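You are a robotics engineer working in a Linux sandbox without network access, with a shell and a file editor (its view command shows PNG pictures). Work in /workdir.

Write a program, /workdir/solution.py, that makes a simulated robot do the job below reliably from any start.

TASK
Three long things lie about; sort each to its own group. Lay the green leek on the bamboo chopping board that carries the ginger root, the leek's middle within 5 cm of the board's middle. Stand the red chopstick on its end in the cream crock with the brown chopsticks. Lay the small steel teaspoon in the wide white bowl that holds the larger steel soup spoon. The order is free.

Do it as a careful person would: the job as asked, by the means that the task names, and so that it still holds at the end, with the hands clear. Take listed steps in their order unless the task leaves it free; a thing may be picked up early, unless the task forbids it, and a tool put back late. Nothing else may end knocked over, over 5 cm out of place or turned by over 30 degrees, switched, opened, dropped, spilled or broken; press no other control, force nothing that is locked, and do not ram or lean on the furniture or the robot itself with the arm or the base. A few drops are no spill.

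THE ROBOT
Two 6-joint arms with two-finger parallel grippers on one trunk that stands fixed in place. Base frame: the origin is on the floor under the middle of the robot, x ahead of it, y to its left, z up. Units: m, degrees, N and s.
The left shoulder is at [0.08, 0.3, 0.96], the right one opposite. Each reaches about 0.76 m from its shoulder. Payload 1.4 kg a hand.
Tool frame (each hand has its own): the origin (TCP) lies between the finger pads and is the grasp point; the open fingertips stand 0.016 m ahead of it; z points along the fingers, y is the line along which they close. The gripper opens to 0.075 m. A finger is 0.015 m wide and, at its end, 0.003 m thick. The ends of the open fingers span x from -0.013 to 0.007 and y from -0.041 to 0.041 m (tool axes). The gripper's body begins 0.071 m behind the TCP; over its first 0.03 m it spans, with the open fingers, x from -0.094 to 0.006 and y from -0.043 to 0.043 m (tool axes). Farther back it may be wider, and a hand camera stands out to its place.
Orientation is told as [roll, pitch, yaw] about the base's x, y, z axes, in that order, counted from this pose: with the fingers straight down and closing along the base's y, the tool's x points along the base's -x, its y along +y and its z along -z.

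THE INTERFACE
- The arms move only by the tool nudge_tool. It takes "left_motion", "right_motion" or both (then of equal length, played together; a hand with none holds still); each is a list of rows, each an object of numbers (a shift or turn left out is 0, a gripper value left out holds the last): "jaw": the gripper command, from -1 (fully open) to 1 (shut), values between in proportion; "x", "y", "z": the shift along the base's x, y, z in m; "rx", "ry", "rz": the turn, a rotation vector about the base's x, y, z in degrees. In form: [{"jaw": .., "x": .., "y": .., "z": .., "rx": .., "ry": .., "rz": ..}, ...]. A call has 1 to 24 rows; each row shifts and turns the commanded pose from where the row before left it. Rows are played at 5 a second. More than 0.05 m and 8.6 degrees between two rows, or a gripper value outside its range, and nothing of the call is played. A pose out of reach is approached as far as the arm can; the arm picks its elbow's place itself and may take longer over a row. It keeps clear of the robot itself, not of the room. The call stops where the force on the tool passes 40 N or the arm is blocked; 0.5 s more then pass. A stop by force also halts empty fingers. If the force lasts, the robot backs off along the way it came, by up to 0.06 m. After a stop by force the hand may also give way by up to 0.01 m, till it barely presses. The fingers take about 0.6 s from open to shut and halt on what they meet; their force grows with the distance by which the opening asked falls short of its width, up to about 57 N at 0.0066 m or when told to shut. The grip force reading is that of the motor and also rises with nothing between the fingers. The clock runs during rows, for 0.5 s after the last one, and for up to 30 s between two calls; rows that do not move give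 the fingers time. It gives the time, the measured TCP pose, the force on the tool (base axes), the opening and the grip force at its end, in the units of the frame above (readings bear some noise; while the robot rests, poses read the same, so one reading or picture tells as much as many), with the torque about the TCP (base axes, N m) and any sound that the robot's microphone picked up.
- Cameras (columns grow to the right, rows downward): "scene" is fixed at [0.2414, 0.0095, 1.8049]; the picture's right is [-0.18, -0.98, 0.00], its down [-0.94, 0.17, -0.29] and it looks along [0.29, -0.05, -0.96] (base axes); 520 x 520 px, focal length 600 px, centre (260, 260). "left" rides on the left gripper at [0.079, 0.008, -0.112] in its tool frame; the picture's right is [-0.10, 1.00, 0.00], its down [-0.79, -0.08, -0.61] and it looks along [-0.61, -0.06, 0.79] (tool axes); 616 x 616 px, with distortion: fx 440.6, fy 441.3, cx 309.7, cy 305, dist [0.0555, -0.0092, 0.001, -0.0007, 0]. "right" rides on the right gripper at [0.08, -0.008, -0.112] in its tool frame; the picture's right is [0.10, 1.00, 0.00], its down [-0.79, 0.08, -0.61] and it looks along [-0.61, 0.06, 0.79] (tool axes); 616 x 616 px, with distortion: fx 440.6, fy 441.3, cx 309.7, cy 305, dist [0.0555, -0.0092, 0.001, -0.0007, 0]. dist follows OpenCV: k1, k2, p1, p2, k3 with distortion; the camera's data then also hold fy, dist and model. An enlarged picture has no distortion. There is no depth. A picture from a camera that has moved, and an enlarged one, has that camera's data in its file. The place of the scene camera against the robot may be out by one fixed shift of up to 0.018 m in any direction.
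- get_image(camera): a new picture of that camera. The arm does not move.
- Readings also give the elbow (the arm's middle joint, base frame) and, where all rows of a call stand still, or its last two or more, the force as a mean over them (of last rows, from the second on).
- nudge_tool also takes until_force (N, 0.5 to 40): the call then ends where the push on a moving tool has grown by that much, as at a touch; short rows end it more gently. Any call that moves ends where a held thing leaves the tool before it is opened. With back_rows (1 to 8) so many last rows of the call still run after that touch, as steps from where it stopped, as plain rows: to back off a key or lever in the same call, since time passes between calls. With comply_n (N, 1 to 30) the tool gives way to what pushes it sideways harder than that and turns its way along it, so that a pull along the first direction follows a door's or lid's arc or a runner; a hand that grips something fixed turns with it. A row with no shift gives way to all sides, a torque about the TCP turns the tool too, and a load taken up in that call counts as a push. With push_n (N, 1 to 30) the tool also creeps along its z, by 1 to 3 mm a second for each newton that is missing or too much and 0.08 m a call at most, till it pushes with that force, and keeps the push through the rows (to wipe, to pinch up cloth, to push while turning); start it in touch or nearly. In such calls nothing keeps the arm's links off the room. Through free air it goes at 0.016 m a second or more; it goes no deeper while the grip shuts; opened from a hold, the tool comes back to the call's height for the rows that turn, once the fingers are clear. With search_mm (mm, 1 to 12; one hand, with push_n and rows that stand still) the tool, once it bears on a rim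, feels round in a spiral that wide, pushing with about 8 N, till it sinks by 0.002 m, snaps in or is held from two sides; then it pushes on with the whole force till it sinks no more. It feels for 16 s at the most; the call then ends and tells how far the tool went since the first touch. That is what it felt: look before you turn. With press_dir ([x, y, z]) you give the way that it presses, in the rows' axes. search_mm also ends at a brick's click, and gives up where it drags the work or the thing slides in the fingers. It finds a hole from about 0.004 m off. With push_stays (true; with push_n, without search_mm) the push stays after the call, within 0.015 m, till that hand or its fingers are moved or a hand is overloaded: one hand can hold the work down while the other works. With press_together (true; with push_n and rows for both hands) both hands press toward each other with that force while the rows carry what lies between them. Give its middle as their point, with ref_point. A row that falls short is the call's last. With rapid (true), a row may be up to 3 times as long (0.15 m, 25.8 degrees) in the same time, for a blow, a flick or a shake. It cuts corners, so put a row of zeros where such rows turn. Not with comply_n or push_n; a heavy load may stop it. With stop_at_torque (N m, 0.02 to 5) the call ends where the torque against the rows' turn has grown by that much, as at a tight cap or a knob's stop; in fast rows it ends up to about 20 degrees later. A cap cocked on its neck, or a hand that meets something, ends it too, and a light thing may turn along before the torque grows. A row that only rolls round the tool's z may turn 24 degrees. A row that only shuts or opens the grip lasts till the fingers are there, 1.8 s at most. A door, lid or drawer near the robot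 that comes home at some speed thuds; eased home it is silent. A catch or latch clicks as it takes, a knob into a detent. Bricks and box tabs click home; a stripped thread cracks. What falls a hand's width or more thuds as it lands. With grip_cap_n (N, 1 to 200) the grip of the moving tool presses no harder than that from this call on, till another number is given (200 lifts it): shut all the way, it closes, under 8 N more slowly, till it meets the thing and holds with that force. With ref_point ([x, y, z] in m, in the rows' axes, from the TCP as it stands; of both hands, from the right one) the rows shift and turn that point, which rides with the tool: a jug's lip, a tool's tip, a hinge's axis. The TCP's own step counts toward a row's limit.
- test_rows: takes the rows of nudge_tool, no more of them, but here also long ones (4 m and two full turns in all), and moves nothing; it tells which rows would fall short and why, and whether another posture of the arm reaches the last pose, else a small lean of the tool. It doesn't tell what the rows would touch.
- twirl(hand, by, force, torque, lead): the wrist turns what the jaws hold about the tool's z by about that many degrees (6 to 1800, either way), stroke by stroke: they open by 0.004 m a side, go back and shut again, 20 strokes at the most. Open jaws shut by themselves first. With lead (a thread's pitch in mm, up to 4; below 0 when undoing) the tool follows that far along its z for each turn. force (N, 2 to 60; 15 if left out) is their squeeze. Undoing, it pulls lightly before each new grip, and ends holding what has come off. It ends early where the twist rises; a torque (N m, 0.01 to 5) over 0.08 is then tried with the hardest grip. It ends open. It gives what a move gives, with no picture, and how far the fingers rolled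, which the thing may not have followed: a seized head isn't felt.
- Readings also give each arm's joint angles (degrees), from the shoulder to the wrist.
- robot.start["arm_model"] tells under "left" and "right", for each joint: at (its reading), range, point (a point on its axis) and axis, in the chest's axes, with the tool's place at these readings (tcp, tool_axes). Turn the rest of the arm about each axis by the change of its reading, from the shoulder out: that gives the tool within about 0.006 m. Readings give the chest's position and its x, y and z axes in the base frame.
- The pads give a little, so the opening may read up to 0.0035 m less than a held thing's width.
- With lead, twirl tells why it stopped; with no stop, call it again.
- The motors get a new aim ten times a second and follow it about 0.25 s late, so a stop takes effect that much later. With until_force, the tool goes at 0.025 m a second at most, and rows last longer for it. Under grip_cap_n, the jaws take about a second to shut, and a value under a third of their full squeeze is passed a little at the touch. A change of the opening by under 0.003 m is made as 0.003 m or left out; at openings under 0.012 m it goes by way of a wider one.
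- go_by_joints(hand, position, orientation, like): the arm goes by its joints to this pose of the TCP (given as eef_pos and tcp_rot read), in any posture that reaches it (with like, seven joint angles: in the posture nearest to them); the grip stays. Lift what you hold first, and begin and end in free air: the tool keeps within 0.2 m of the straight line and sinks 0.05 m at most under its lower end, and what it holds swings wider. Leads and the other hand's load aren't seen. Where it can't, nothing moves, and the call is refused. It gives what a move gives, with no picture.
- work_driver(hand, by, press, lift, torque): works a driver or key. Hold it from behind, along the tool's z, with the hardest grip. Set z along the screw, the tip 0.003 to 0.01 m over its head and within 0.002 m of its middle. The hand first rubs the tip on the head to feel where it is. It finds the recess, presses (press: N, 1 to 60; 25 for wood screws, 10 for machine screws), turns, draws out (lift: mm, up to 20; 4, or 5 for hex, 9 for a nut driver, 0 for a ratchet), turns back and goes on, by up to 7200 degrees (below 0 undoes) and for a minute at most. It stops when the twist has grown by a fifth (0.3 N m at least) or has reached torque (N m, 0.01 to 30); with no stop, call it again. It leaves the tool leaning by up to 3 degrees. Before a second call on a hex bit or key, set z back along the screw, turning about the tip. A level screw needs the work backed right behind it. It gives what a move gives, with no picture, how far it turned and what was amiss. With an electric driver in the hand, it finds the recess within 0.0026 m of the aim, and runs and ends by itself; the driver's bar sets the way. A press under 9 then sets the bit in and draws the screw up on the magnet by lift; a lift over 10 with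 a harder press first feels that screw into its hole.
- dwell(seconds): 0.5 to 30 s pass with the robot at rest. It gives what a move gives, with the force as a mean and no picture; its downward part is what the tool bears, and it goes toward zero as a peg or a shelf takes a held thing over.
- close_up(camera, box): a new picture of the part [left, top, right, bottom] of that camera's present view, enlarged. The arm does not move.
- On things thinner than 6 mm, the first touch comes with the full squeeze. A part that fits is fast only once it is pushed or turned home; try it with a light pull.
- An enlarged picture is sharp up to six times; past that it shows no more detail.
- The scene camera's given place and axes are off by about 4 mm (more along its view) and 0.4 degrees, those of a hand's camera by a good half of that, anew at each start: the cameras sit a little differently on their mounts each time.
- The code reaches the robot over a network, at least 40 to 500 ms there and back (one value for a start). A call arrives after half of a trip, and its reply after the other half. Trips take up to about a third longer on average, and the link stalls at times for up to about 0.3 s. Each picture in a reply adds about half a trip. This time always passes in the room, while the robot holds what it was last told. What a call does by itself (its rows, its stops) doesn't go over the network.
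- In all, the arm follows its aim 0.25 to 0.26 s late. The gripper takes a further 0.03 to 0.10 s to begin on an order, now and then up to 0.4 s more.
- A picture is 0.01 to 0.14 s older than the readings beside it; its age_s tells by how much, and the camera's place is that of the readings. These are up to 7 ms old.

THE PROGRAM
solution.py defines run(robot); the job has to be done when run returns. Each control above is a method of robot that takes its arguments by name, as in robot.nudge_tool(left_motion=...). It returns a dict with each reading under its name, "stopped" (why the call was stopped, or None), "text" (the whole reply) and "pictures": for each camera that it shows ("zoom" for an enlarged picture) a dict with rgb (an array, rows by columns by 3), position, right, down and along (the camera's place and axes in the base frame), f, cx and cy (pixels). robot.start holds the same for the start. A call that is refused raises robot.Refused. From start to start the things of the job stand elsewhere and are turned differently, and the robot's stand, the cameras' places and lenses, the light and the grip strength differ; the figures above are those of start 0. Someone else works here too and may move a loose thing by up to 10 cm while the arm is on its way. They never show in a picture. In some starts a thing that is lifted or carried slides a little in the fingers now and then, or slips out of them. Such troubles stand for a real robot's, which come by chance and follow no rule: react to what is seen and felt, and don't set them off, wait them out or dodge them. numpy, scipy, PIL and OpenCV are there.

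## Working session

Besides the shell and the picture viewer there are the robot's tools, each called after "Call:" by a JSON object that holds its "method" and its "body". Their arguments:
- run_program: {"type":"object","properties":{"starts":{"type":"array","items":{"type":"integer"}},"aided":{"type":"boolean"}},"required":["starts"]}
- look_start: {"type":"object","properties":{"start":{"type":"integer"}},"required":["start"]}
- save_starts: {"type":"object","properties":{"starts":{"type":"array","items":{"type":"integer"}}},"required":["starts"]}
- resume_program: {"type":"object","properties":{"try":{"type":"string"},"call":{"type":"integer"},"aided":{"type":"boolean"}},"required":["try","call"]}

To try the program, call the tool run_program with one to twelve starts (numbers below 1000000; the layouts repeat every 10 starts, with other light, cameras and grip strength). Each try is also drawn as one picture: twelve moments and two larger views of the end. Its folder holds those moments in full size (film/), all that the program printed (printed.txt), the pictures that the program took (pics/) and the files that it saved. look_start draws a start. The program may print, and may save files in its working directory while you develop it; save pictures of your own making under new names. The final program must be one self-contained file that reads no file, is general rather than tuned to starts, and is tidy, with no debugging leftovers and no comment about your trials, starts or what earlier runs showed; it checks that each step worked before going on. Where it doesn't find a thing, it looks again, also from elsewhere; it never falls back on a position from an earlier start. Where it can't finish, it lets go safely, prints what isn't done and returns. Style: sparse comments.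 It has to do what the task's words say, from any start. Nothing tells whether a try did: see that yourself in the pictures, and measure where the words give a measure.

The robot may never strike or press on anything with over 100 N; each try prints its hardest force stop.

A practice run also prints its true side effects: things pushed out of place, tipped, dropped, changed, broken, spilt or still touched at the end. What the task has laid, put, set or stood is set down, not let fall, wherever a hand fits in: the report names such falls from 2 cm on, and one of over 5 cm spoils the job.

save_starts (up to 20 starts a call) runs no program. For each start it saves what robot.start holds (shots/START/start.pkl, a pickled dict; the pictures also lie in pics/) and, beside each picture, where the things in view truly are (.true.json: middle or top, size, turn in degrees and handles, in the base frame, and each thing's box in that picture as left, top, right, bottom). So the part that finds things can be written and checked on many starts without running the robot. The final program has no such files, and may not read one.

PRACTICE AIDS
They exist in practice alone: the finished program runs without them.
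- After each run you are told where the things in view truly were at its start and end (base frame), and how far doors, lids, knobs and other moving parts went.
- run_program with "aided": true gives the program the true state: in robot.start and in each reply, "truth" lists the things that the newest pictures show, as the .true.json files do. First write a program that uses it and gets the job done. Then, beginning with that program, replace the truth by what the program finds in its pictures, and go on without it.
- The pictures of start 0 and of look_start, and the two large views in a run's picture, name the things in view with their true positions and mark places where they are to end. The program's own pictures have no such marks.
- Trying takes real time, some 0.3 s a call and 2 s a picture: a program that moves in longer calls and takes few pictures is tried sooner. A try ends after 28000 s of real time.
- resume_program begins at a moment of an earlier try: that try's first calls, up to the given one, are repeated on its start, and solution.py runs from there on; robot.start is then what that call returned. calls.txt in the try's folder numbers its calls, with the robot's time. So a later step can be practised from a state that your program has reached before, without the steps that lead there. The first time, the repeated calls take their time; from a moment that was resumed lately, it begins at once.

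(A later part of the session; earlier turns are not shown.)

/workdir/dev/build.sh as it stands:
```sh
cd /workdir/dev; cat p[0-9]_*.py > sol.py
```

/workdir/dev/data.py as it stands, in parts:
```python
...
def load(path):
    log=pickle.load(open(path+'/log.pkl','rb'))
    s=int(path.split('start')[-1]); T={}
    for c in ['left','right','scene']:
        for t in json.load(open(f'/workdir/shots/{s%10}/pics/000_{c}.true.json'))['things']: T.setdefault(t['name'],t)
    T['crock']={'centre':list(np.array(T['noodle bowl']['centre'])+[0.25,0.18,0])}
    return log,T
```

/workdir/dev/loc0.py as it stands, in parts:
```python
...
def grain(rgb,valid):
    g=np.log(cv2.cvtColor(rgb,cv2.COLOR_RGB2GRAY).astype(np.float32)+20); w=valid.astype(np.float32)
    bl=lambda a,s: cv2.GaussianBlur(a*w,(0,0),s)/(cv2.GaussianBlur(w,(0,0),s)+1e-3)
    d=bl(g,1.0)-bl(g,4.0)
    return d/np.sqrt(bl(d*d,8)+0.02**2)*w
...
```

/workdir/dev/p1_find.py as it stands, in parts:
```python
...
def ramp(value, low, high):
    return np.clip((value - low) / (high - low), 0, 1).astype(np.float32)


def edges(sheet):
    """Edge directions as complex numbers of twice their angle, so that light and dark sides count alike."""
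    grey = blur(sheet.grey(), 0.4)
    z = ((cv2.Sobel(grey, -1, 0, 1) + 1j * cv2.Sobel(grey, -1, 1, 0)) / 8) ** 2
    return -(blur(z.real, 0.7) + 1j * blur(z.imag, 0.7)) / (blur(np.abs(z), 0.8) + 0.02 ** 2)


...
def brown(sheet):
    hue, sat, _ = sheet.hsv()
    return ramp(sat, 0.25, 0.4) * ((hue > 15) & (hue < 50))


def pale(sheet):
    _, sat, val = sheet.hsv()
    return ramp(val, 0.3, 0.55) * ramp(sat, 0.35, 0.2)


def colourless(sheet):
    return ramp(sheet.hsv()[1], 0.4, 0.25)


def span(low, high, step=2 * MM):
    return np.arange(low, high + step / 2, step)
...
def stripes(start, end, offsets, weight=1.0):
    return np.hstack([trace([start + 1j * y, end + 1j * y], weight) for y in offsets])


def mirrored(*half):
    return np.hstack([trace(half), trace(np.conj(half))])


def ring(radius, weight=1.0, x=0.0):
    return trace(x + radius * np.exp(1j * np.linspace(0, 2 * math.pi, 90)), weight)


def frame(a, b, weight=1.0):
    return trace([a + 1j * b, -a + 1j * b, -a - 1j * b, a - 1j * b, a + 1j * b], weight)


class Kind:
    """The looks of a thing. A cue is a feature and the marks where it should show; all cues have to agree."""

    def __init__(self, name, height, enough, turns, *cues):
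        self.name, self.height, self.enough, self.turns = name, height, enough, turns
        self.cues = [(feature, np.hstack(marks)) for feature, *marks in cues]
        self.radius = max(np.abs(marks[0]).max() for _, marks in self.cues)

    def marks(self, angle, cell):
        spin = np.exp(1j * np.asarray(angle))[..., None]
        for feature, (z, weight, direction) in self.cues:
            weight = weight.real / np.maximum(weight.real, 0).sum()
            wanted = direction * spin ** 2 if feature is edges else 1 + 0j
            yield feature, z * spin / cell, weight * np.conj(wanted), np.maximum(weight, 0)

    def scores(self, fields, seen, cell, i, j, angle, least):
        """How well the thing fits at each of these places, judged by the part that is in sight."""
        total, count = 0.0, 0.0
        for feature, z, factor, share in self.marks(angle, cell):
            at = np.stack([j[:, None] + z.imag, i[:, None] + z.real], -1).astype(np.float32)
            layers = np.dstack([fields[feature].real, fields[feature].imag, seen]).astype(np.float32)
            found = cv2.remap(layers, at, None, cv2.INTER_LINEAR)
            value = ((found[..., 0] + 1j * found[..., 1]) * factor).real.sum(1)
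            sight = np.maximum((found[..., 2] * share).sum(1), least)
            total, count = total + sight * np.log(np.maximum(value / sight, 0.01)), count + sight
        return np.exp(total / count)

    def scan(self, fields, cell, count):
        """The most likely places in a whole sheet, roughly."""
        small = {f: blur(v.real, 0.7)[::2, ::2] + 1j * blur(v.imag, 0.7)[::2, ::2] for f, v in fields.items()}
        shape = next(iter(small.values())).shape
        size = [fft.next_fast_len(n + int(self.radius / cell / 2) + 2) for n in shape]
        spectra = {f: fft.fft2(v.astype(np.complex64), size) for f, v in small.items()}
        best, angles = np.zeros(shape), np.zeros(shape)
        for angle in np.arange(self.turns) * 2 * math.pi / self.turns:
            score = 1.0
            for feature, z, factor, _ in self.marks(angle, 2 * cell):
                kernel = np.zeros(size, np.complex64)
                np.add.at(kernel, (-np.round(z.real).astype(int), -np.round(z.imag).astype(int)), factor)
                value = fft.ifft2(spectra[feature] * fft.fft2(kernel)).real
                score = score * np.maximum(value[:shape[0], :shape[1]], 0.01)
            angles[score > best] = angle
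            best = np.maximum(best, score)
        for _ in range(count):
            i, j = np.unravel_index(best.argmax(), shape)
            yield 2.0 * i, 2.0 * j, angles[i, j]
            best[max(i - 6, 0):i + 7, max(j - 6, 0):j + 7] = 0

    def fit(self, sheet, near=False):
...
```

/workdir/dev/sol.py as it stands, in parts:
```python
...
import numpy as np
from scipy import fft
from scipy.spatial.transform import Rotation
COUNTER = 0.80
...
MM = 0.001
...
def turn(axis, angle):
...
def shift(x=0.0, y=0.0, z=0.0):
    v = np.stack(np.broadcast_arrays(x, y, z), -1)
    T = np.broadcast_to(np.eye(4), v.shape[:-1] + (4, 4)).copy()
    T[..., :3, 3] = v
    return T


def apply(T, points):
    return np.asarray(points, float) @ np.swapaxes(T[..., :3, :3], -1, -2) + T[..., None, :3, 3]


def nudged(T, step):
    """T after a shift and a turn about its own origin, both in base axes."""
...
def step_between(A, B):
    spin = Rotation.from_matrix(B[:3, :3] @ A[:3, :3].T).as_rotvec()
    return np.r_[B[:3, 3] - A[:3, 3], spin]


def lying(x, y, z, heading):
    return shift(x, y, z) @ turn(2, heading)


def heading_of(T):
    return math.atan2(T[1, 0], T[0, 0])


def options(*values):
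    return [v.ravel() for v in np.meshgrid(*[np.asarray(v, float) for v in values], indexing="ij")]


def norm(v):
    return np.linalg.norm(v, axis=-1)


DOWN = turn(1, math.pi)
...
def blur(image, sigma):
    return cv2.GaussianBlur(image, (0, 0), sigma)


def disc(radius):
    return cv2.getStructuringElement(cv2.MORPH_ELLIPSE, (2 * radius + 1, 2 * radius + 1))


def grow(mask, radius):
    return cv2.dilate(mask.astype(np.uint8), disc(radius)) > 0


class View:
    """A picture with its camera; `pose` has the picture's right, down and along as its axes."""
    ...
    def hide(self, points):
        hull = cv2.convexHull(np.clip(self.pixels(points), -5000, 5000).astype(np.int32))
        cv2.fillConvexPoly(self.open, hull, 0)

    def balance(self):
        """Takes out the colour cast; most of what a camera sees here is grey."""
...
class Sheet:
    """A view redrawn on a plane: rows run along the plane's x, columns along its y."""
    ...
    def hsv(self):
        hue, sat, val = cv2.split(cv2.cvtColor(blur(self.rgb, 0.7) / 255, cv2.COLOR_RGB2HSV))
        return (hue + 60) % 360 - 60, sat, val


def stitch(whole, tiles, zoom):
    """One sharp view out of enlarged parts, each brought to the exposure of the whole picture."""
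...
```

```bash
cd /workdir/dev; python - <<'E'
s=open('p1_find.py').read()
s=s.replace('''    return -(blur(z.real, 0.7) + 1j * blur(z.imag, 0.7)) / (blur(np.abs(z), 0.8) + 0.02 ** 2)
''','''    return -(blur(z.real, 1.1) + 1j * blur(z.imag, 1.1)) / (blur(np.abs(z), 1.3) + 0.02 ** 2)


def glitter(sheet):
    """Reflections in steel are finer than the counter's grain."""
    grey = sheet.grey()
    return ramp(blur(np.abs(blur(grey, 0.5) - blur(grey, 1.0)), 3), 0.006, 0.015)


def warm_grey(sheet):
    r, g, b = cv2.split(blur(sheet.rgb, 3))
    warmth = (r - b) / (g + 20)
    return ramp(warmth, -0.04, 0.05) * ramp(warmth, 0.3, 0.2)
''')
s=s.replace('''def colourless(sheet):
    return ramp(sheet.hsv()[1], 0.4, 0.25)


''','')
s=s.replace('''    def __init__(self, name, height, enough, turns, *cues):
        self.name, self.height, self.enough, self.turns = name, height, enough, turns
''','''    def __init__(self, name, *cues, height, enough, turns=120, cell=MM):
        self.name, self.height, self.enough, self.turns, self.cell = name, COUNTER + height, enough, turns, cell
''')
a=s.index('    def marks(self')
s=s[:a]+'''    def marks(self, angle, cell):
        spin = np.exp(1j * np.asarray(angle))[..., None]
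        for feature, (z, weight, direction) in self.cues:
            weight = weight.real / np.maximum(weight.real, 0).sum()
            wanted = direction * spin ** 2 if feature is edges else 1 + 0j
            yield feature, z * spin / cell, weight * np.conj(wanted), np.maximum(weight, 0)

    def scan(self, fields, count):
        """The most likely places in a whole sheet, roughly."""
        k = round(2 * MM / self.cell)
        shape = next(iter(fields.values()))[::k, ::k].shape[:2]
        size = [fft.next_fast_len(n + int(self.radius / self.cell / k) + 2) for n in shape]
        spectra = {f: fft.fft2(blur(v, 0.35 * k)[::k, ::k, :2] @ np.array([1, 1j], np.complex64), size)
                   for f, v in fields.items()}
        best, angles = np.zeros(shape), np.zeros(shape)
        for angle in np.arange(self.turns) * 2 * math.pi / self.turns:
            score = 1.0
            for feature, z, factor, _ in self.marks(angle, k * self.cell):
                kernel = np.zeros(size, np.complex64)
                np.add.at(kernel, (-np.round(z.real).astype(int), -np.round(z.imag).astype(int)), factor)
                value = fft.ifft2(spectra[feature] * fft.fft2(kernel)).real
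                score = score * np.maximum(value[:shape[0], :shape[1]], 0.01)
            angles[score > best] = angle
            best = np.maximum(best, score)
        for _ in range(count):
            i, j = np.unravel_index(best.argmax(), shape)
            yield k * i, k * j, angles[i, j]
            best[max(i - 5, 0):i + 6, max(j - 5, 0):j + 6] = 0

    def scores(self, fields, i, j, angle, least):
        """How well the thing fits at each of these places, judged by the part that is in sight."""
        total, count = 0.0, 0.0
        for feature, z, factor, share in self.marks(angle, self.cell):
            at = np.stack([j[:, None] + z.imag, i[:, None] + z.real], -1).astype(np.float32)
            found = cv2.remap(fields[feature], at, None, cv2.INTER_LINEAR)
            value = ((found[..., 0] + 1j * found[..., 1]) * factor).real.sum(1)
            sight = np.maximum((found[..., 2] * share).sum(1), least)
            total, count = total + sight * np.log(np.maximum(value / sight, 0.01)), count + sight
        return np.exp(total / count)

    def fit(self, view, plane, size=None):
        """The best pose on a plane and its score: within `size`, or else close to the plane's own pose."""
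        sheet = Sheet(view, plane, size or [2 * self.radius + 0.03] * 2, self.cell)
        seen = ~grow(~sheet.seen, 2)
        fields = {feature: feature(sheet) * seen for feature, _ in self.cues}
        fields = {f: np.dstack([v.real, v.imag, seen]).astype(np.float32) for f, v in fields.items()}
        results = []
        for place in self.scan(fields, 8) if size else [(*sheet.middle, 0.0)]:
            for reach in (4 * MM if size else 6 * MM, 1.5 * MM, 0.4 * MM):
                steps = np.linspace(-reach, reach, 9)
                turns = steps / self.radius if self.turns > 1 else np.zeros(1)
                tried = options(place[0] + steps / self.cell, place[1] + steps / self.cell, place[2] + turns)
                score = self.scores(fields, *tried, 0.85 if size else 0.25)
                place = [v[score.argmax()] for v in tried]
            results.append((score.max(), place))
        score, place = max(results, key=lambda result: result[0])
        return sheet.pose(*place), score

    def find(self, view, around=(0.55, 0.0), size=(0.7, 1.1)):
        pose, score = self.fit(view, shift(*around[:2], self.height), size)
        return pose if score > self.enough else None

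    def confirm(self, view, pose):
        pose, score = self.fit(view, pose)
        return pose if score > self.enough else None


SCOOP = (0.022 + 0.003j, 0.027 + 0.0065j, 0.035 + 0.0115j, 0.042 + 0.0135j, 0.049 + 0.014j, 0.057 + 0.0125j,
         0.064 + 0.009j, 0.069 + 0.004j, 0.07)
IN_SCOOP = np.hstack([stripes(0.034, 0.06, [-0.008, -0.004, 0, 0.004, 0.008]),
                      stripes(0.026, 0.07, [-0.021, 0.021], -0.6), stripes(0.076, 0.09, [-0.008, 0, 0.008], -0.6)])
TEASPOON = Kind(
    "teaspoon",
    (edges, mirrored(0.018 + 0.002j, 0.0023j, -0.05 + 0.0036j, -0.066 + 0.004j),
     stripes(-0.066, 0.018, [-0.009, 0.009], -0.5), stripes(-0.095, -0.074, [-0.003, 0.003], -1)),
    (edges, mirrored(*SCOOP), mirrored(*SCOOP[5:]), stripes(0.03, 0.064, [-0.019, 0.019], -0.5)),
    (glitter, IN_SCOOP), (warm_grey, IN_SCOOP), height=0.007, enough=0.45, cell=0.5 * MM)
SOUP_SPOON = Kind(
    "soup spoon",
    (edges, mirrored(0.040 + 0.0028j, 0.0035j, -0.06 + 0.005j, -0.083 + 0.0052j, -0.088 + 0.002j)),
    (edges, ring(0.0235, x=0.065)), height=0.088, enough=0.4)
CHOPSTICK = Kind(
    "red chopstick",
    (red, stripes(-0.119, 0.119, [0]), stripes(-0.119, 0.119, [-0.007, 0.007], -0.6),
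     stripes(-0.136, -0.122, [0], -2), stripes(0.122, 0.136, [0], -2)), height=0.003, enough=0.5, turns=180)
LEEK = Kind(
    "leek",
    (green, stripes(0.0, 0.21, [-0.007, 0.007]), stripes(0.0, 0.12, [-0.016, 0.016], -1),
     stripes(0.19, 0.216, [-0.016, 0.016]), stripes(0.22, 0.24, [-0.016, 0, 0.016], -1)),
    (pale, stripes(-0.21, -0.08, [-0.004, 0.004]), stripes(-0.21, -0.08, [-0.016, 0.016], -0.2)),
    height=0.029, enough=0.65)
BOARD = Kind(
    "chopping board",
    (brown, frame(0.164, 0.112), frame(0.155, 0.103), frame(0.13, 0.08), frame(0.171, 0.119, -1),
     frame(0.179, 0.127, -1)), height=0.018, enough=0.45)
BOWL = Kind(
    "white bowl",
    (edges, ring(0.095), ring(0.086, -0.4), ring(0.078, -0.4), ring(0.103, -0.4)),
    (pale, ring(0.09), ring(0.08), ring(0.07), ring(0.06), ring(0.102, -1)), height=0.085, enough=0.55, turns=1)
CROCK = Kind(
    "crock",
    (edges, ring(0.0495), ring(0.0425)),
    (pale, ring(0.046), ring(0.038, -0.3)),
    (brown, ring(0.03), ring(0.04), ring(0.055)), height=0.13, enough=0.25, turns=1)
'''
open('p1_find.py','w').write(s)
E
cat > tfind.py <<'E'
import pickle,time,sys,p0_base
from sol import *
p0_base.View=View
D=pickle.load(open('cache.pkl','rb'))
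K={'teaspoon':TEASPOON,'soup spoon':SOUP_SPOON,'bamboo chopstick':CHOPSTICK,'leek':LEEK,'bamboo chopping board':BOARD,'noodle bowl':BOWL,'crock':CROCK}
for n,k in K.items():
    if len(sys.argv)>1 and not any(a in n for a in sys.argv[1:]): continue
    print(n)
    for s,(v,T,h,st) in D.items():
        t0=time.time(); pl=shift(0.55,0,k.height); P,sc=k.fit(v,pl,(0.7,1.1)); dt=time.time()-t0
        t=T[n]; w=copy.copy(v); w.open=v.open.copy(); z=ring(k.radius*0.9)[0]; w.hide(np.c_[z.real,z.imag,0*z.real]+[*t['centre'][:2],k.height])
        P2,sc2=k.fit(w,pl,(0.7,1.1))
        print('  ',s,((P[:2,3]-t['centre'][:2])*1e3).round(0),round((math.degrees(heading_of(P))-t.get('yaw',0)+180)%360-180,1),'score %.2f second %.2f'%(sc,sc2),P2[:2,3].round(2),'%.1fs'%dt)
E
sh build.sh; python tfind.py tea
```

```text
teaspoon
   0 [ 2. -9.] 1.4 score 0.71 second 0.52 [ 0.31 -0.26] 3.1s
   1 [ 6. -9.] 0.3 score 0.72 second 0.50 [0.56 0.03] 3.3s
   2 [ 6. -3.] 1.4 score 0.61 second 0.49 [0.54 0.02] 3.0s
   3 [12. -9.] -1.8 score 0.71 second 0.53 [ 0.45 -0.18] 3.0s
   4 [-4.  3.] 0.1 score 0.80 second 0.52 [0.83 0.05] 2.8s
   5 [ 3. -5.] 0.0 score 0.75 second 0.50 [0.48 0.02] 3.0s
   6 [ 4. -2.] 1.3 score 0.61 second 0.57 [ 0.42 -0.2 ] 3.0s
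   7 [4. 9.] -0.1 score 0.73 second 0.54 [0.78 0.33] 3.0s
   8 [-12.  -7.] -0.2 score 0.71 second 0.57 [ 0.39 -0.17] 2.9s
   9 [12. -8.] 0.9 score 0.64 second 0.49 [ 0.47 -0.26] 3.0s
   11 [ 8. -5.] -0.3 score 0.69 second 0.49 [ 0.4  -0.17] 3.2s
   14 [-17.  -7.] 0.6 score 0.84 second 0.55 [ 0.5  -0.07] 3.2s
```

```bash
cd /workdir/dev; cat > show2.py <<'E'
import pickle,p0_base
from sol import *
p0_base.View=View
D=pickle.load(open('cache.pkl','rb'))
ims=[]
for s in (0,7):
  row=[]
  for side,tag,r in D[s][2]:
    row.append(cv2.resize(r['pictures'][side]['rgb'],(400,400),interpolation=cv2.INTER_AREA))
  ims.append(np.hstack(row))
cv2.imwrite('../v/z.png',np.vstack(ims)[...,::-1])
print(D[0][2][0][2]['text'])
E
python show2.py
```

```text
time: 8.5
left_eef_pos: [0.2187, 0.549, 0.9998]
left_tcp_rot: [0.0, -9.7, 45.2]
left_wrist_force: [-0.1, -2.4, -2.2]
left_wrist_torque: [0.0, 0.01, 0.04]
left_grip_width: 0.075
left_gripper_force: 0.1
left_joint angles: [-56.9, 5.8, 0.0, 93.0, 71.6, 88.0, -11.5]
left_elbow: [0.0859, 0.339, 1.223]
right_eef_pos: [0.2984, -0.3499, 0.9989]
right_tcp_rot: [0.2, -9.8, -0.1]
right_wrist_force: [-2.2, -0.2, -1.4]
right_wrist_torque: [0.01, -0.07, 0.04]
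right_grip_width: 0.075
right_gripper_force: 0.0
right_joint angles: [-11.2, -5.5, 0.0, 104.6, 71.4, 87.9, -11.0]
right_elbow: [0.055, -0.2991, 1.2228]
right joints allow a turn about the tool's z of: [140.0, -110.0]
chest position: [0.0, 0.0, 0.9601]
chest axes: [[1.0, 0.0, 0.0], [0.0, 1.0, 0.0], [0.0, 0.0, 1.0]]
```

View /workdir/v/z.png

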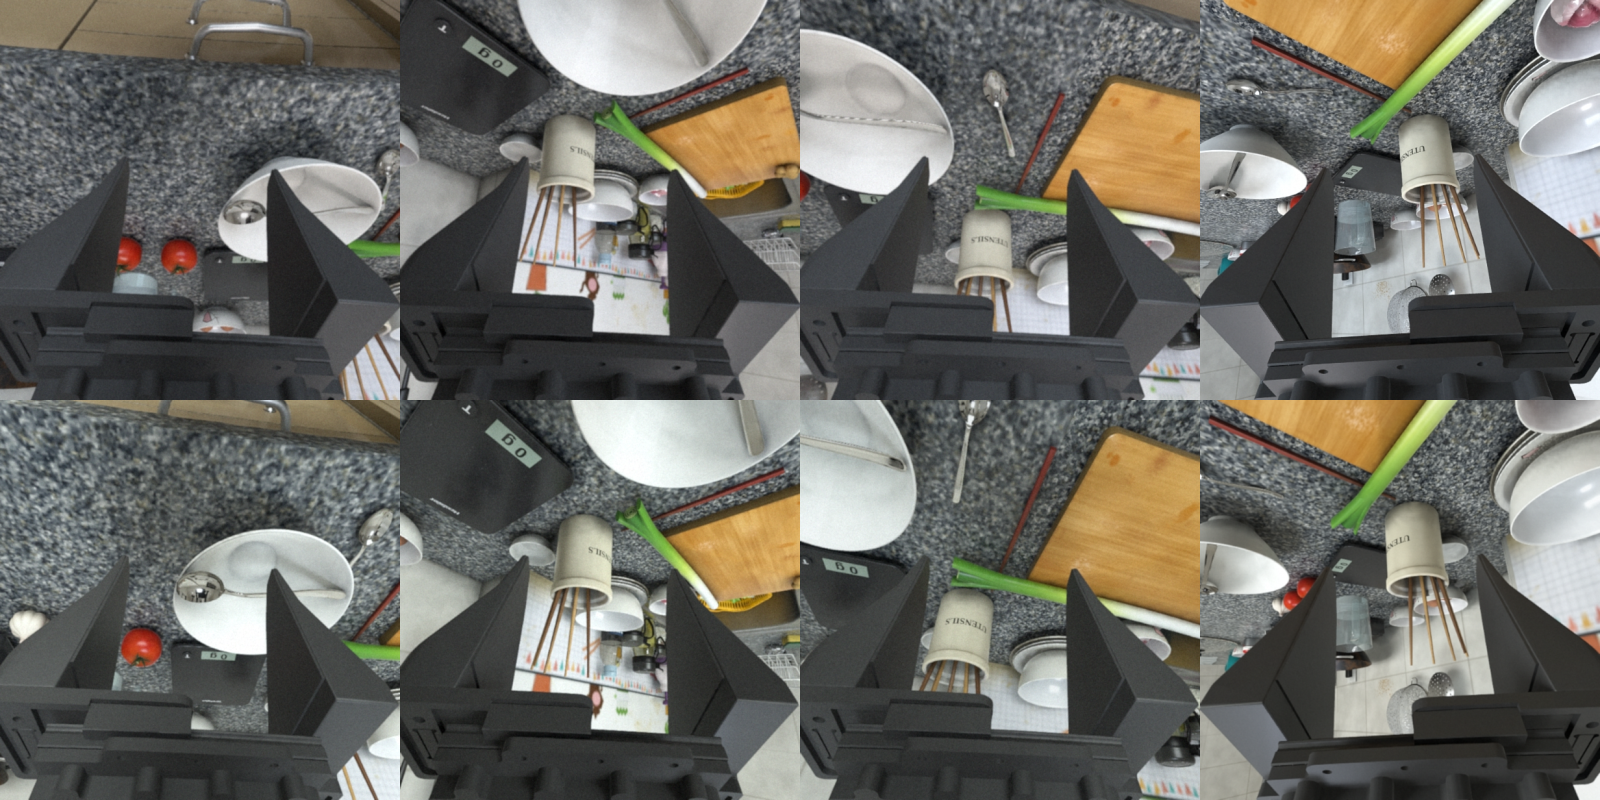

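```bash
cd /workdir/dev; python - <<'E'
s=open('p1_find.py').read()
s=s.replace('''def pale(sheet):''','''def brown_lines(sheet):
    return cv2.morphologyEx(brown(sheet), cv2.MORPH_TOPHAT, disc(6))


def pale(sheet):''')
s=s.replace('''    (brown, ring(0.03), ring(0.04), ring(0.055)), height=0.13, enough=0.25, turns=1)''','''    (brown_lines, ring(0.035), ring(0.045), ring(0.055)), height=0.13, enough=0.25, turns=1)''')
open('p1_find.py','w').write(s)
E
cat > p2_grain.py <<'E'


# ---------------------------------------------------------------- a hand's true pose

def grain(view):
    """The counter's grain as a view shows it, and where it shows."""
    sheet = Sheet(view, shift(0.6, 0, COUNTER), (0.8, 1.3))
    steep = view.pose[2, 3] - COUNTER > 0.3 * norm(sheet.points - view.pose[:3, 3])
    usable = (sheet.seen & steep & ~grow(blur(sheet.hsv()[1], 2) > 0.35, 2)).astype(np.float32)

    def mean(image, sigma):
        return blur(image * usable, sigma) / (blur(usable, sigma) + 1e-3)

    detail = mean(sheet.grey(), 1) - mean(sheet.grey(), 4)
    return sheet, detail / np.sqrt(mean(detail ** 2, 8) + 0.02 ** 2) * usable, usable


def match_grain(view, ground, reach, half):
    """Points of the counter, and the pixels where the view shows them."""
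    sheet, texture, usable = grain(view)
    rim = half + reach
    ii, jj = np.nonzero(cv2.blur(usable, (2 * half + 1,) * 2)[rim:-rim, rim:-rim] > 0.75)
    stride = max(7, int(math.sqrt(len(ii) / 450)))
    chosen = (ii % stride == 0) & (jj % stride == 0)
    pairs = []
    for i, j in zip(ii[chosen] + rim, jj[chosen] + rim):
        fit = cv2.matchTemplate(ground[i - rim:i + rim + 1, j - rim:j + rim + 1],
                                texture[i - half:i + half + 1, j - half:j + half + 1], cv2.TM_CCOEFF_NORMED)
        _, top, _, (b, a) = cv2.minMaxLoc(fit)
        if top > (0.35 if reach > 10 else 0.55) and 0 < min(a, b) and max(a, b) < 2 * reach:
            before, after = fit[[a - 1, a], [b, b - 1]], fit[[a + 1, a], [b, b + 1]]
            fine = (before - after) / (2 * (before + after - 2 * top) - 1e-6)
            pairs.append([i, j, i + a - reach + fine[0], j + b - reach + fine[1]])
    if len(pairs) < 12:
        return None
    pairs = np.array(pairs)
    _, agree = cv2.findHomography(pairs[:, :2], pairs[:, 2:], cv2.RANSAC, 2.5 if reach > 10 else 0.8)
    if agree is None or agree.sum() < 12:
        return None
    pairs = pairs[agree[:, 0] > 0]
    return sheet.place(*pairs[:, 2:].T), view.pixels(sheet.place(*pairs[:, :2].T))


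def locate(view, tool, ground, doubt):
    """The tool's pose that makes the view fit the grain, and how exact it is; `doubt` is that of `tool`."""
    view, mount = copy.copy(view), np.linalg.inv(tool) @ view.pose
    step, hold = np.zeros(6), np.linalg.inv(doubt)

    def pixels(points, at):
        view.pose = nudged(tool, at) @ mount
        return view.pixels(points).ravel()

    for reach, half in (45, 20), (6, 14), (3, 12):
        view.pose = nudged(tool, step) @ mount
        found = match_grain(view, ground, reach, half)
        if found is None:
            continue
        points, seen = found
        trust = min(1, 25 / len(points)) / (1.5 if reach > 10 else 0.4) ** 2
        for _ in range(4):
            now = pixels(points, step)
            slope = np.stack([pixels(points, step + d) - now for d in 1e-5 * np.eye(6)], 1) / 1e-5
            firmness = trust * slope.T @ slope + hold
            step = step + np.linalg.solve(firmness, trust * slope.T @ (seen.ravel() - now) - hold @ step)
    if found is None or np.std(seen.ravel() - now) > 1 or step @ hold @ step > 12:
        return None
    return nudged(tool, step), np.linalg.inv(firmness)
E
cat > p3_arm.py <<'E'


# ---------------------------------------------------------------- the arms

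UPPER, FORE, WRIST, STRAIGHT = 0.264, 0.252, 0.074, math.radians(13.8)
HAND = shift(0.044, 0, 0.166)
TIP = 0.016
WIDEST = 0.075
LOWEST = np.radians([-140, -88, 30, -88, -88, -118])
HIGHEST = np.radians([140, 118, 175, 88, 88, 118])


def upright(x, y, z, heading=0.0, tilt=0.0):
    """A tool pose with the fingers down, tilted forward and turned by so many degrees."""
    return lying(x, y, z, math.radians(heading)) @ turn(1, -math.radians(tilt)) @ DOWN


class Body:
    """An arm's geometry, and what it has learned about the error of its readings."""

    def __init__(self, start, side):
        points = np.array(start["arm_model"][side]["point"]) + start["chest position"]
        self.base = np.array([*points[0, :2], points[1, 2]])
        self.fixes = []
        self.pull = None

    def frames(self, q):
        q = np.moveaxis(q, -1, 0)
        parts = (shift(*self.base) @ turn(2, q[0]), shift(0.02) @ turn(1, q[1]),
                 shift(z=UPPER) @ turn(1, q[2] - STRAIGHT), shift(z=FORE) @ turn(1, q[3] + STRAIGHT),
                 shift(z=WRIST) @ turn(0, q[4]), turn(2, q[5]), HAND)
        return list(itertools.accumulate(parts, np.matmul))

    def joints(self, read):
        x, y, z = np.moveaxis((read @ np.linalg.inv(HAND))[..., :3, 3] - self.base, -1, 0)
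        swing = np.arctan2(y, x)
        M = turn(2, -swing) @ read
        pitch = np.arctan2(M[..., 0, 2], M[..., 2, 2]) % (2 * math.pi)
        out, up = np.hypot(x, y) - 0.02 - WRIST * np.sin(pitch), z - WRIST * np.cos(pitch)
        cosine = (out ** 2 + up ** 2 - UPPER ** 2 - FORE ** 2) / (2 * UPPER * FORE)
        bend = np.arccos(np.clip(cosine, -1, 1))
        shoulder = np.arctan2(out, up) - np.arctan2(FORE * np.sin(bend), UPPER + FORE * np.cos(bend))
        return np.stack([swing, shoulder, bend + STRAIGHT, pitch - shoulder - bend - STRAIGHT,
                         np.arcsin(np.clip(-M[..., 1, 2], -1, 1)), np.arctan2(M[..., 1, 0], M[..., 1, 1])], -1)

    def sources(self, q):
        """How errors of the joints, and errors that are fixed, would move the tool."""
        *links, tool = self.frames(q)
        tcp = tool[:, :3, 3]

        def turning(axis, point):
            axis = np.broadcast_to(axis, tcp.shape)
            return np.concatenate([np.cross(axis, tcp - point), axis], 1)

        def sliding(way):
            return np.concatenate([np.broadcast_to(way, tcp.shape), 0 * tcp], 1)

        joints = [turning(F[:, :3, k], F[:, :3, 3]) for F, k in zip(links, (2, 1, 1, 1, 0, 2))]
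        middle = np.array([0.5, 0, COUNTER])
        fixed = [0.03 * j for j in joints] + [0.04 * j * j[:, 2:3] for j in joints[1:4]]
        fixed += [sliding(way) for way in np.diag([0.012, 0.012, 0.004])] + [sliding(0.015 * (tcp - middle))]
        fixed += [0.007 * turning(axis, middle) for axis in np.eye(3)]
        fixed += [0.003 * sliding(tool[:, :3, k]) for k in range(3)]
        fixed += [0.005 * turning(tool[:, :3, k], tcp) for k in range(3)]
        return np.stack(joints, -1), np.stack(fixed, -1)

    def covariance(self, qa, age_a, qb, age_b):
        (ja, fa), (jb, fb) = self.sources(qa), self.sources(qb)
        apart = norm(qa[:, None] - qb) ** 2
        like = 0.005 ** 2 * np.exp(-apart / 0.8) + 0.002 ** 2 * np.exp(-apart / 0.1 - np.abs(age_a[:, None] - age_b))
        both = (np.einsum("aip,bjp->aibj", fa, fb, optimize=True)
                + np.einsum("aip,bjp->aibj", ja, jb, optimize=True) * like[:, None, :, None])
        return both.reshape(6 * len(qa), 6 * len(qb))

    def learn(self, read, true, doubt):
        self.fixes.append((self.joints(read), step_between(read, true), doubt))
        q, errors, doubts = (np.array(v) for v in zip(*self.fixes))
        age = np.arange(len(q))[::-1]
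        noise = linalg.block_diag(*(doubts + np.diag([0.0004] * 3 + [0.0005] * 3) ** 2))
        self.pull = q, age, np.linalg.solve(self.covariance(q, age, q, age) + noise, errors.ravel())

    def error(self, read):
        if self.pull is None:
            return np.zeros(read.shape[:-2] + (6,))
        q = self.joints(read)
        flat = q.reshape(-1, 6)
        return (self.covariance(flat, np.zeros(len(flat)), *self.pull[:2]) @ self.pull[2]).reshape(q.shape)

    def true(self, read):
        return nudged(read, self.error(read))

    def reading(self, true):
        return nudged(true, -self.error(nudged(true, -self.error(true))))

    def slack(self, true):
        """How far the joints are from their limits at these poses."""
        q = self.joints(self.reading(true))
        return np.minimum(q - LOWEST, HIGHEST - q).min(-1)


def hand_outline(width):
    """The corners of the fingers and of the gripper's body, for masking them in the hand's own picture."""
    rows = ((0.018, -0.009, 0.005), (-0.024, -0.04, 0.019), (-0.06, -0.075, 0.03))
    parts = [[(x, side * (width / 2 + y), z) for z, back, thick in rows for x in (back, 0.009) for y in (-0.002, thick)]
             for side in (-1, 1)]
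    return parts + [list(itertools.product((-0.1, 0.008), (-0.15, 0.15), (-0.075, -0.053)))]
E
sed -i 's/^from scipy import fft/from scipy import fft, linalg/' p0_base.py
cat > tloc.py <<'E'
import pickle,time,sys,p0_base
from sol import *
p0_base.View=View
np.set_printoptions(precision=1,suppress=True,linewidth=200)
def pose_of(r,h):
    T=shift(*r[h+'_eef_pos']); T[:3,:3]=Rotation.from_euler('xyz',r[h+'_tcp_rot'],degrees=True).as_matrix(); return T@DOWN
def look(b,r,h,ground):
    read=pose_of(r,h); v=View(r['pictures'][h])
    for part in hand_outline(r[h+'_grip_width']): v.hide(apply(read,part))
    v.balance(); mount=np.linalg.inv(read)@v.pose; guess=b.true(read); v.pose=guess@mount
    t0=time.time(); f=locate(v,guess,ground,np.diag([0.02]*3+[0.06]*3)**2)
    if f is None: print(h[0],None); return v
    b.learn(read,*f); e=step_between(guess,f[0]); e2=step_between(b.true(read),f[0]); v.pose=b.true(read)@mount
    S=np.r_[[1e3]*3,[57.3]*3]
    print(h[0],(read[:3,3]*100).round(0),'pred',e*S,'post',e2*S,'sd',np.sqrt(np.diag(f[1]))*S,'%.1fs'%(time.time()-t0))
    return v
if __name__=='__main__':
  for run in ('004_start0','004_start3'):
    log=pickle.load(open(f'../runs/{run}/log.pkl','rb'))
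    whole=[r for t,r in log if t=='scene'][0]['pictures']['scene']; tiles=[r['pictures']['zoom'] for t,r in log if t=='map']
    sv=stitch(whole,tiles,3); ground=grain(sv)[1]; B={h:Body(log[0][1],h) for h in('left','right')}
    for t,r in log:
        if t in B:
            v=look(B[t],r,t,ground)
            q=np.degrees(B[t].joints(pose_of(r,t))); assert np.abs(B[t].frames(np.radians(q))[-1]-pose_of(r,t)).max()<1e-6
    print(q,r.get(t+'_joint angles'))
E
sh build.sh; python tloc.py; python tfind.py crock
```

```text
l [ 36.  32. 100.] pred [-5.2 -5.1  2.3  1.2 -1.9  1.5] post [-0. -0. -0.  0. -0.  0.] sd [0.3 0.5 0.2 0.1 0.1 0. ] 1.1s
l [ 30.  50. 100.] pred [ 2.7 -2.1  0.8  0.2  0.3  0.5] post [ 0.5 -0.6  0.8  0.2  0.2  0. ] sd [1.  1.3 1.2 0.4 0.3 0.1] 1.2s
r [ 30. -30.  99.] pred [-5.7 -9.   4.4  1.6 -0.  -1.5] post [-0. -0.  0.  0.  0.  0.] sd [0.3 0.3 0.3 0.1 0.1 0. ] 1.1s
r [ 26. -50. 100.] pred [ 3.5  0.1 -0.9  0.6 -0.3 -0.1] post [ 0.1 -0.2 -0.2  0.1 -0.   0. ] sd [0.3 0.7 0.8 0.2 0.1 0. ] 1.3s
r [ 30. -30. 100.] pred [-0.2 -0.9  0.1 -0.  -0.  -0.1] post [-0.  -0.2  0.   0.  -0.   0. ] sd [0.3 0.3 0.3 0.1 0.1 0. ] 1.1s
r [ 40. -10. 100.] pred [-0.3  0.5 -2.7 -0.4 -0.  -0.1] post [-0.   0.1 -0.1 -0.  -0.  -0. ] sd [0.2 0.3 0.4 0.1 0.1 0. ] 1.1s
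r [42. -5. 95.] pred [ 0.7 -0.2 -0.4 -0.2 -0.1 -0.1] post [ 0.   0.1 -0.1 -0.  -0.  -0. ] sd [0.1 0.3 0.3 0.1 0.1 0. ] 1.3s
r [42. -5. 90.] pred [-0.7  1.4 -0.1 -0.  -0.   0.2] post [-0.   0.1 -0.1 -0.  -0.  -0. ] sd [0.1 0.2 0.2 0.1 0.1 0. ] 1.2s
r [42. -5. 86.] pred [ 0.4 -0.6  0.  -0.   0.  -0. ] post [ 0.1 -0.   0.  -0.   0.   0. ] sd [0.1 0.1 0.1 0.1 0.1 0. ] 1.1s
r [42. -5. 85.] pred [ 0.7 -0.   0.2  0.1 -0.1  0.1] post [ 0.1 -0.1 -0.   0.   0.   0. ] sd [0.1 0.1 0.1 0.1 0.1 0. ] 1.0s
r [42. -5. 86.] pred [ 1.7 -2.5 -0.4 -0.1 -0.1 -0.3] post [ 0.  -0.1 -0.   0.  -0.  -0. ] sd [0.1 0.1 0.1 0.1 0.1 0. ] 1.0s
r [42. -5. 85.] pred [ 1.1  0.6 -0.6  0.  -0.   0. ] post [ 0.2  0.1 -0.1 -0.   0.   0. ] sd [0.1 0.1 0.1 0.1 0.1 0. ] 1.0s
r [42. -5. 87.] pred [ 0.2 -2.1 -1.  -0.   0.1 -0.2] post [-0.  -0.2 -0.1  0.  -0.   0. ] sd [0.1 0.1 0.1 0.1 0.  0. ] 1.1s
r [50. -4. 88.] pred [-1.1  1.7  0.1  0.1  0.1  0.3] post [-0.  0.  0.  0.  0.  0.] sd [0.1 0.1 0.2 0.  0.  0. ] 1.1s
r [50. -4. 94.] pred [ 1.  -1.7 -0.4  0.   0.1 -0.2] post [ 0.1 -0.2 -0.   0.   0.   0. ] sd [0.1 0.2 0.2 0.  0.  0. ] 1.0s
r [55. -4. 99.] pred [-1.4  1.4  0.3 -0.2 -0.   0.3] post [-0.   0.1  0.1 -0.   0.  -0. ] sd [0.2 0.3 0.3 0.1 0.1 0. ] 1.1s
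r None
r None
r None
r [ 55.  -4. 111.] pred [-0.7  0.9  1.8  0.1 -0.4  0.4] post [ 0.2 -0.7 -0.6  0.  -0.   0.1] sd [2.7 2.9 3.7 0.4 0.3 0.2] 0.9s
r None
r [ 45. -10. 100.] pred [-0.5  0.9  0.4 -0.1 -0.1  0.1] post [-0.1  0.2  0.1 -0.  -0.  -0. ] sd [0.2 0.3 0.5 0.1 0.1 0. ] 1.2s
r [ 45. -20. 100.] pred [0.4 0.7 1.2 0.  0.  0. ] post [ 0.1  0.   0.2 -0.   0.   0. ] sd [0.3 0.3 0.3 0.1 0.1 0. ] 1.1s
r [ 45. -20. 100.] pred [ 0.8  1.6  0.4 -0.1 -0.2  0.1] post [ 0.   0.1 -0.  -0.   0.  -0. ] sd [0.2 0.3 0.2 0.1 0.  0. ] 1.1s
r [ 30. -30. 100.] pred [0.1 0.3 0.2 0.  0.  0.1] post [ 0.1  0.1  0.1 -0.   0.   0. ] sd [0.3 0.3 0.3 0.1 0.1 0. ] 1.2s
l [ 36.  32. 100.] pred [-0.   0.7  0.3 -0.1 -0.   0. ] post [ 0.   0.3  0.  -0.   0.  -0. ] sd [0.5 0.5 0.2 0.1 0.1 0. ] 1.1s
l [42. 10. 98.] pred [ 1.7 -5.1 -2.7  0.9  0.5  0.2] post [ 0.1 -0.3  0.3  0.   0.   0. ] sd [0.2 0.3 0.4 0.1 0.1 0. ] 1.1s
l [42. -0. 92.] pred [-1.3  0.  -2.   0.3 -0.  -0. ] post [-0.1 -0.  -0.1 -0.  -0.   0. ] sd [0.1 0.2 0.3 0.1 0.  0. ] 1.1s
l [42. -2. 87.] pred [ 0.6  1.1 -0.7  0.2 -0.1  0.1] post [-0.   0.  -0.1  0.  -0.   0. ] sd [0.1 0.1 0.1 0.1 0.1 0. ] 1.1s
l [42. -2. 87.] pred [ 0.4  0.1 -0.5  0.4  0.   0.1] post [ 0.  -0.1  0.1  0.  -0.   0. ] sd [0.1 0.1 0.2 0.1 0.1 0. ] 1.0s
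l [55. 10. 95.] pred [-0.5 -3.3  0.6  0.   0.1 -0.3] post [ 0.  -0.2  0.1  0.   0.   0. ] sd [0.2 0.3 0.2 0.1 0.  0. ] 1.0s
l [60. 13. 92.] pred [ 0.2 -0.7 -0.2  0.2  0.   0.1] post [ 0.  -0.1  0.1  0.  -0.   0. ] sd [0.2 0.2 0.3 0.1 0.1 0. ] 1.1s
l [60. 13. 88.] pred [-0.2 -0.3  0.2  0.1 -0.1 -0. ] post [-0.1 -0.1 -0.   0.  -0.   0. ] sd [0.2 0.2 0.3 0.1 0.1 0. ] 1.1s
l [55. 10. 94.] pred [ 0.  -0.2 -0.2 -0.   0.1 -0.1] post [ 0.   0.1  0.  -0.   0.  -0. ] sd [0.2 0.3 0.3 0.1 0.1 0. ] 1.1s
l [60. 13. 92.] pred [-0.1 -1.8  0.6 -0.  -0.1 -0.3] post [ 0.  0. -0. -0. -0. -0.] sd [0.3 0.4 0.4 0.2 0.2 0.1] 1.1s
l [60. 13. 89.] pred [-0.  -0.5  0.3 -0.   0.   0. ] post [ 0.  -0.1  0.1 -0.   0.   0. ] sd [0.2 0.2 0.3 0.1 0.1 0.1] 1.1s
[ -14.    53.9   49.8   59.8   -4.  -102.6] [14.0, 53.8, 0.0, 49.8, 59.9, 94.0, 102.7]
l [ 36.  32. 100.] pred [9.3 0.4 2.8 0.6 5.1 1.4] post [ 1.1 -0.1  0.1  0.   0.3  0. ] sd [1.4 0.4 0.2 0.1 0.4 0. ] 1.1s
l [ 30.  50. 100.] pred [ 2.6 -3.4  0.1 -0.2  0.9  0.1] post [ 1.2 -0.4  0.6  0.1  0.4  0. ] sd [1.4 1.1 0.8 0.3 0.4 0.1] 1.2s
r [ 30. -30. 100.] pred [  3.9 -14.1   2.9  -0.3  -1.8   0.7] post [-0. -0. -0.  0. -0.  0.] sd [0.2 0.3 0.3 0.1 0.1 0. ] 1.2s
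r [ 26. -50. 100.] pred [ 0.2 -2.8 -1.2  0.4 -0.2 -0.1] post [ 0.  -0.1 -0.1  0.  -0.   0. ] sd [0.3 0.4 0.5 0.1 0.1 0. ] 1.4s
r [ 30. -30. 100.] pred [ 0.3 -0.5  0.3  0.1 -0.  -0.2] post [ 0.1 -0.1  0.1  0.   0.  -0. ] sd [0.2 0.3 0.3 0.1 0.1 0. ] 1.5s
r [ 40. -10. 100.] pred [ 0.7  1.2 -0.5 -0.2 -0.  -0.1] post [ 0.   0.1  0.  -0.  -0.  -0. ] sd [0.2 0.3 0.3 0.  0.  0. ] 1.4s
r [42. -5. 95.] pred [ 1.2  0.2 -0.3 -0.2 -0.1 -0.1] post [ 0.1  0.3  0.  -0.1  0.  -0. ] sd [0.1 0.3 0.3 0.1 0.1 0. ] 1.4s
r [42. -5. 91.] pred [-1.2  1.7 -0.  -0.1  0.   0.2] post [-0.1  0.2 -0.  -0.  -0.  -0. ] sd [0.1 0.2 0.2 0.1 0.1 0. ] 1.3s
r [42. -4. 87.] pred [-0.3  0.6  0.1  0.2  0.   0. ] post [-0.1  0.  -0.   0.  -0.   0. ] sd [0.1 0.2 0.1 0.1 0.1 0. ] 1.1s
r [42. -5. 85.] pred [ 0.2 -0.6 -0.1  0.  -0.1  0. ] post [-0.  -0.1 -0.1  0.  -0.   0. ] sd [0.1 0.1 0.1 0.1 0.1 0. ] 1.1s
r [42. -5. 86.] pred [ 1.9 -2.7 -0.7 -0.   0.1 -0.2] post [ 0.2 -0.2 -0.1  0.   0.   0. ] sd [0.1 0.1 0.1 0.1 0.1 0. ] 1.1s
r [42. -5. 85.] pred [ 0.6 -0.4 -0.8 -0.  -0.1  0.1] post [ 0.  -0.  -0.1  0.  -0.   0. ] sd [0.1 0.1 0.1 0.1 0.1 0. ] 1.1s
r [42. -5. 87.] pred [ 0.7 -1.5 -1.1 -0.1  0.1 -0.2] post [ 0.1 -0.1 -0.   0.   0.   0. ] sd [0.1 0.1 0.1 0.1 0.  0. ] 1.1s
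r [50. -4. 88.] pred [-0.8  1.1  0.1  0.1  0.   0.2] post [-0.  -0.1 -0.   0.  -0.   0. ] sd [0.1 0.1 0.1 0.1 0.1 0. ] 1.1s
r [50. -4. 94.] pred [ 1.  -1.6 -0.2 -0.   0.1 -0.2] post [ 0.2 -0.1  0.1  0.   0.   0. ] sd [0.1 0.1 0.2 0.  0.  0. ] 1.2s
r [55. -4. 99.] pred [-1.2 -0.8  1.6 -0.1 -0.   0.3] post [-0.  -0.4  0.2  0.   0.   0. ] sd [0.3 0.4 0.4 0.1 0.1 0.1] 1.1s
r None
r None
r None
r None
r None
r [ 45. -10. 100.] pred [-0.3  1.1  0.2 -0.2 -0.1  0.1] post [-0.   0.3 -0.  -0.  -0.  -0. ] sd [0.2 0.3 0.4 0.1 0.1 0. ] 1.2s
r [ 45. -20. 100.] pred [ 1.   0.1  1.6 -0.1 -0.2 -0. ] post [ 0.   0.1  0.1 -0.   0.  -0. ] sd [0.2 0.3 0.2 0.1 0.  0. ] 1.0s
r [ 45. -20. 100.] pred [ 1.5  1.7  0.6 -0.  -0.4  0.2] post [ 0.   0.1 -0.1 -0.  -0.  -0. ] sd [0.2 0.3 0.3 0.1 0.  0. ] 1.1s
r [ 30. -30. 100.] pred [ 0.1  0.3  0.2  0.  -0.   0.1] post [ 0.1 -0.   0.1  0.   0.   0. ] sd [0.2 0.3 0.3 0.  0.1 0. ] 1.1s
l [ 36.  32. 100.] pred [-2.2  1.5  0.6 -0.2 -0.6  0.2] post [-0.2  0.2  0.  -0.  -0.  -0. ] sd [0.5 0.3 0.2 0.1 0.1 0. ] 1.0s
l [42. 10. 98.] pred [ 2.4 -0.9  1.6  0.1 -0.1  0.1] post [ 0.1 -0.1  0.2  0.   0.   0. ] sd [0.2 0.3 0.5 0.1 0.1 0. ] 1.0s
l [42. -0. 92.] pred [ 1.  -0.7 -0.6  0.1 -0.1 -0. ] post [ 0.1 -0.1 -0.   0.  -0.   0. ] sd [0.1 0.2 0.2 0.1 0.1 0. ] 1.1s
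l [42. -2. 88.] pred [ 1.   0.1 -0.1  0.1 -0.   0.1] post [ 0.1 -0.1  0.   0.   0.   0. ] sd [0.1 0.2 0.1 0.1 0.1 0. ] 1.0s
l [42. -2. 87.] pred [ 2.8  0.6 -0.8  0.2 -0.1  0.1] post [ 0.1 -0.1 -0.   0.   0.   0. ] sd [0.1 0.1 0.1 0.1 0.1 0. ] 1.1s
l [55. 10. 95.] pred [-2.1 -0.3  0.3 -0.   0.  -0.1] post [-0.1  0.  -0.  -0.  -0.   0. ] sd [0.3 0.3 0.2 0.1 0.1 0. ] 1.0s
l [60. 13. 91.] pred [ 3.7 -1.8  0.8  0.2 -0.1 -0. ] post [ 0.1 -0.2  0.1  0.   0.   0. ] sd [0.2 0.2 0.3 0.1 0.1 0. ] 1.0s
l [60. 13. 88.] pred [-0.9  0.3  0.5  0.1 -0.1  0. ] post [-0.3  0.  -0.   0.  -0.   0. ] sd [0.1 0.2 0.3 0.1 0.1 0. ] 1.0s
l [55. 10. 94.] pred [-0.2  0.1 -0.5 -0.1  0.2 -0.1] post [ 0.   0.1  0.  -0.   0.  -0. ] sd [0.2 0.3 0.3 0.1 0.1 0. ] 1.0s
l [60. 14. 92.] pred [-0.2 -3.   1.2 -0.1 -0.1 -0.2] post [ 0.  -0.1  0.   0.   0.   0. ] sd [0.2 0.3 0.4 0.1 0.1 0.1] 1.1s
l [60. 13. 88.] pred [-0.1 -0.2  0.3  0.  -0.   0. ] post [-0.1 -0.1  0.   0.  -0.   0. ] sd [0.2 0.2 0.3 0.1 0.1 0.1] 1.2s
[ -13.9   54.7   48.7   60.4   -4.  -103.1] [13.9, 54.6, 0.0, 48.6, 60.6, 93.9, 103.1]
crock
   0 [ 4. -8.] 0.0 score 0.45 second 0.18 [ 0.76 -0.06] 0.3s
   1 [ 9. -8.] 0.0 score 0.39 second 0.19 [ 0.75 -0.01] 0.2s
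   2 [11. -3.] 0.0 score 0.42 second 0.21 [ 0.78 -0.06] 0.2s
   3 [16. -8.] 0.0 score 0.38 second 0.20 [0.8  0.01] 0.2s
   4 [-2.  1.] 0.0 score 0.39 second 0.17 [0.61 0.17] 0.2s
   5 [ 6. -3.] 0.0 score 0.40 second 0.22 [ 0.74 -0.06] 0.2s
   6 [ 4. -4.] 0.0 score 0.42 second 0.21 [ 0.75 -0.02] 0.2s
   7 [ 8. 12.] 0.0 score 0.39 second 0.21 [ 0.73 -0.1 ] 0.2s
   8 [-9. -6.] 0.0 score 0.38 second 0.20 [ 0.73 -0.01] 0.2s
   9 [15. -9.] 0.0 score 0.42 second 0.20 [ 0.74 -0.05] 0.2s
   11 [ 9. -4.] 0.0 score 0.39 second 0.24 [ 0.75 -0.02] 0.2s
   14 [-14.  -5.] 0.0 score 0.39 second 0.17 [0.62 0.17] 0.2s
```

```bash
cd /workdir/dev; cat > tprof.py <<'E'
from tloc import *
D=pickle.load(open('cache.pkl','rb')); ims=[]
for s in (0,3):
    sv,T,H,st=D[s]; ground=grain(sv)[1]; B={h:Body(st,h) for h in('left','right')}
    bowl=BOWL.find(sv); crock=CROCK.find(sv)
    for h,tag,r in H:
        v=look(B[h],r,h,ground)
        if tag=='observe':
            for k,P in((BOWL,bowl),(CROCK,crock)): print(k.name,k.fit(v,P)[1],(k.fit(v,P)[0]-P)[:2,3]*1e3)
        if (h,tag) in(('left','observe'),('right','near')):
            im=cv2.resize(np.clip(v.rgb,0,255).astype(np.uint8),None,fx=3,fy=3,interpolation=cv2.INTER_CUBIC)
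            for rr,z in ((0.036,0.8),(0.036,0.807),(0.052,0.82),(0.067,0.84),(0.08,0.86),(0.095,0.885)):
                c=ring(rr)[0][::2]; p=v.pixels(np.c_[c.real,c.imag,0*c.real]+[*bowl[:2,3],z])*3+1
                for a in p: cv2.circle(im,tuple(np.round(a).astype(int)),1,(255,0,0),-1)
            c=(v.pixels([*bowl[:2,3],0.85])*3).astype(int); im=np.pad(im,((400,400),(400,400),(0,0)))
            ims.append(im[c[1]+160:c[1]+640,c[0]:c[0]+800][::-1,::-1])
cv2.imwrite('../v/z.png',np.vstack([np.hstack(ims[:2]),np.hstack(ims[2:])])[...,::-1])
E
python tprof.py
```

```text
r [ 30. -35. 100.] pred [ -5.7 -10.4   4.9   1.7  -0.3  -1.8] post [-0. -0.  0.  0. -0.  0.] sd [0.2 0.4 0.3 0.1 0.1 0. ] 1.1s
r [ 47. -26. 105.] pred [-0.1 -2.7 -1.9 -0.3  0.6 -0. ] post [ 0.1 -0.1  0.1 -0.   0.   0. ] sd [0.4 0.4 0.4 0.1 0.1 0. ] 1.4s
white bowl 0.9667982441284081 [2. 2.]
crock 0.3375146772104567 [6.1 0.5]
r [ 36. -10. 102.] pred [-4.3  4.1 -2.7 -0.3 -0.3  0.1] post [-0.1  0.1 -0.2 -0.  -0.  -0. ] sd [0.2 0.4 0.3 0.1 0.1 0. ] 1.0s
l [ 47.  18. 105.] pred [-2.8 -3.9  4.4  1.1 -0.9  2.3] post [-0. -0.  0.  0. -0.  0.] sd [0.4 0.3 0.3 0.  0.1 0. ] 1.1s
white bowl 0.7723769489916507 [ 3.3 -1.4]
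crock 0.36663005491861933 [ 0.3 -4.7]
r [ 30. -35. 100.] pred [  4.1 -17.4   2.9  -0.5  -1.8   0.5] post [-0. -0. -0.  0. -0.  0.] sd [0.2 0.4 0.3 0.1 0.1 0. ] 1.1s
r [ 47. -21. 105.] pred [ 2.7  0.1 -0.6 -0.5  0.3 -0.1] post [ 0.1  0.1  0.1 -0.   0.   0. ] sd [0.4 0.4 0.4 0.1 0.1 0. ] 1.0s
white bowl 0.9629993277687604 [2.  3.5]
crock 0.33848360816511835 [1.8 5.7]
r [ 36. -10. 102.] pred [-3.1  4.1 -0.7 -0.1 -0.2  0.1] post [-0.1  0.1 -0.1 -0.  -0.  -0. ] sd [0.2 0.3 0.4 0.1 0.1 0. ] 1.2s
l [ 47.  23. 105.] pred [11.7  4.5 -2.   1.3  4.8  1.8] post [ 0.1  0.   0.1  0.   0.  -0. ] sd [0.4 0.3 0.3 0.  0.1 0. ] 1.0s
white bowl 0.6669385179514665 [-2.6 -1.7]
crock 0.35255551365421706 [ 0.7 -4.4]
```

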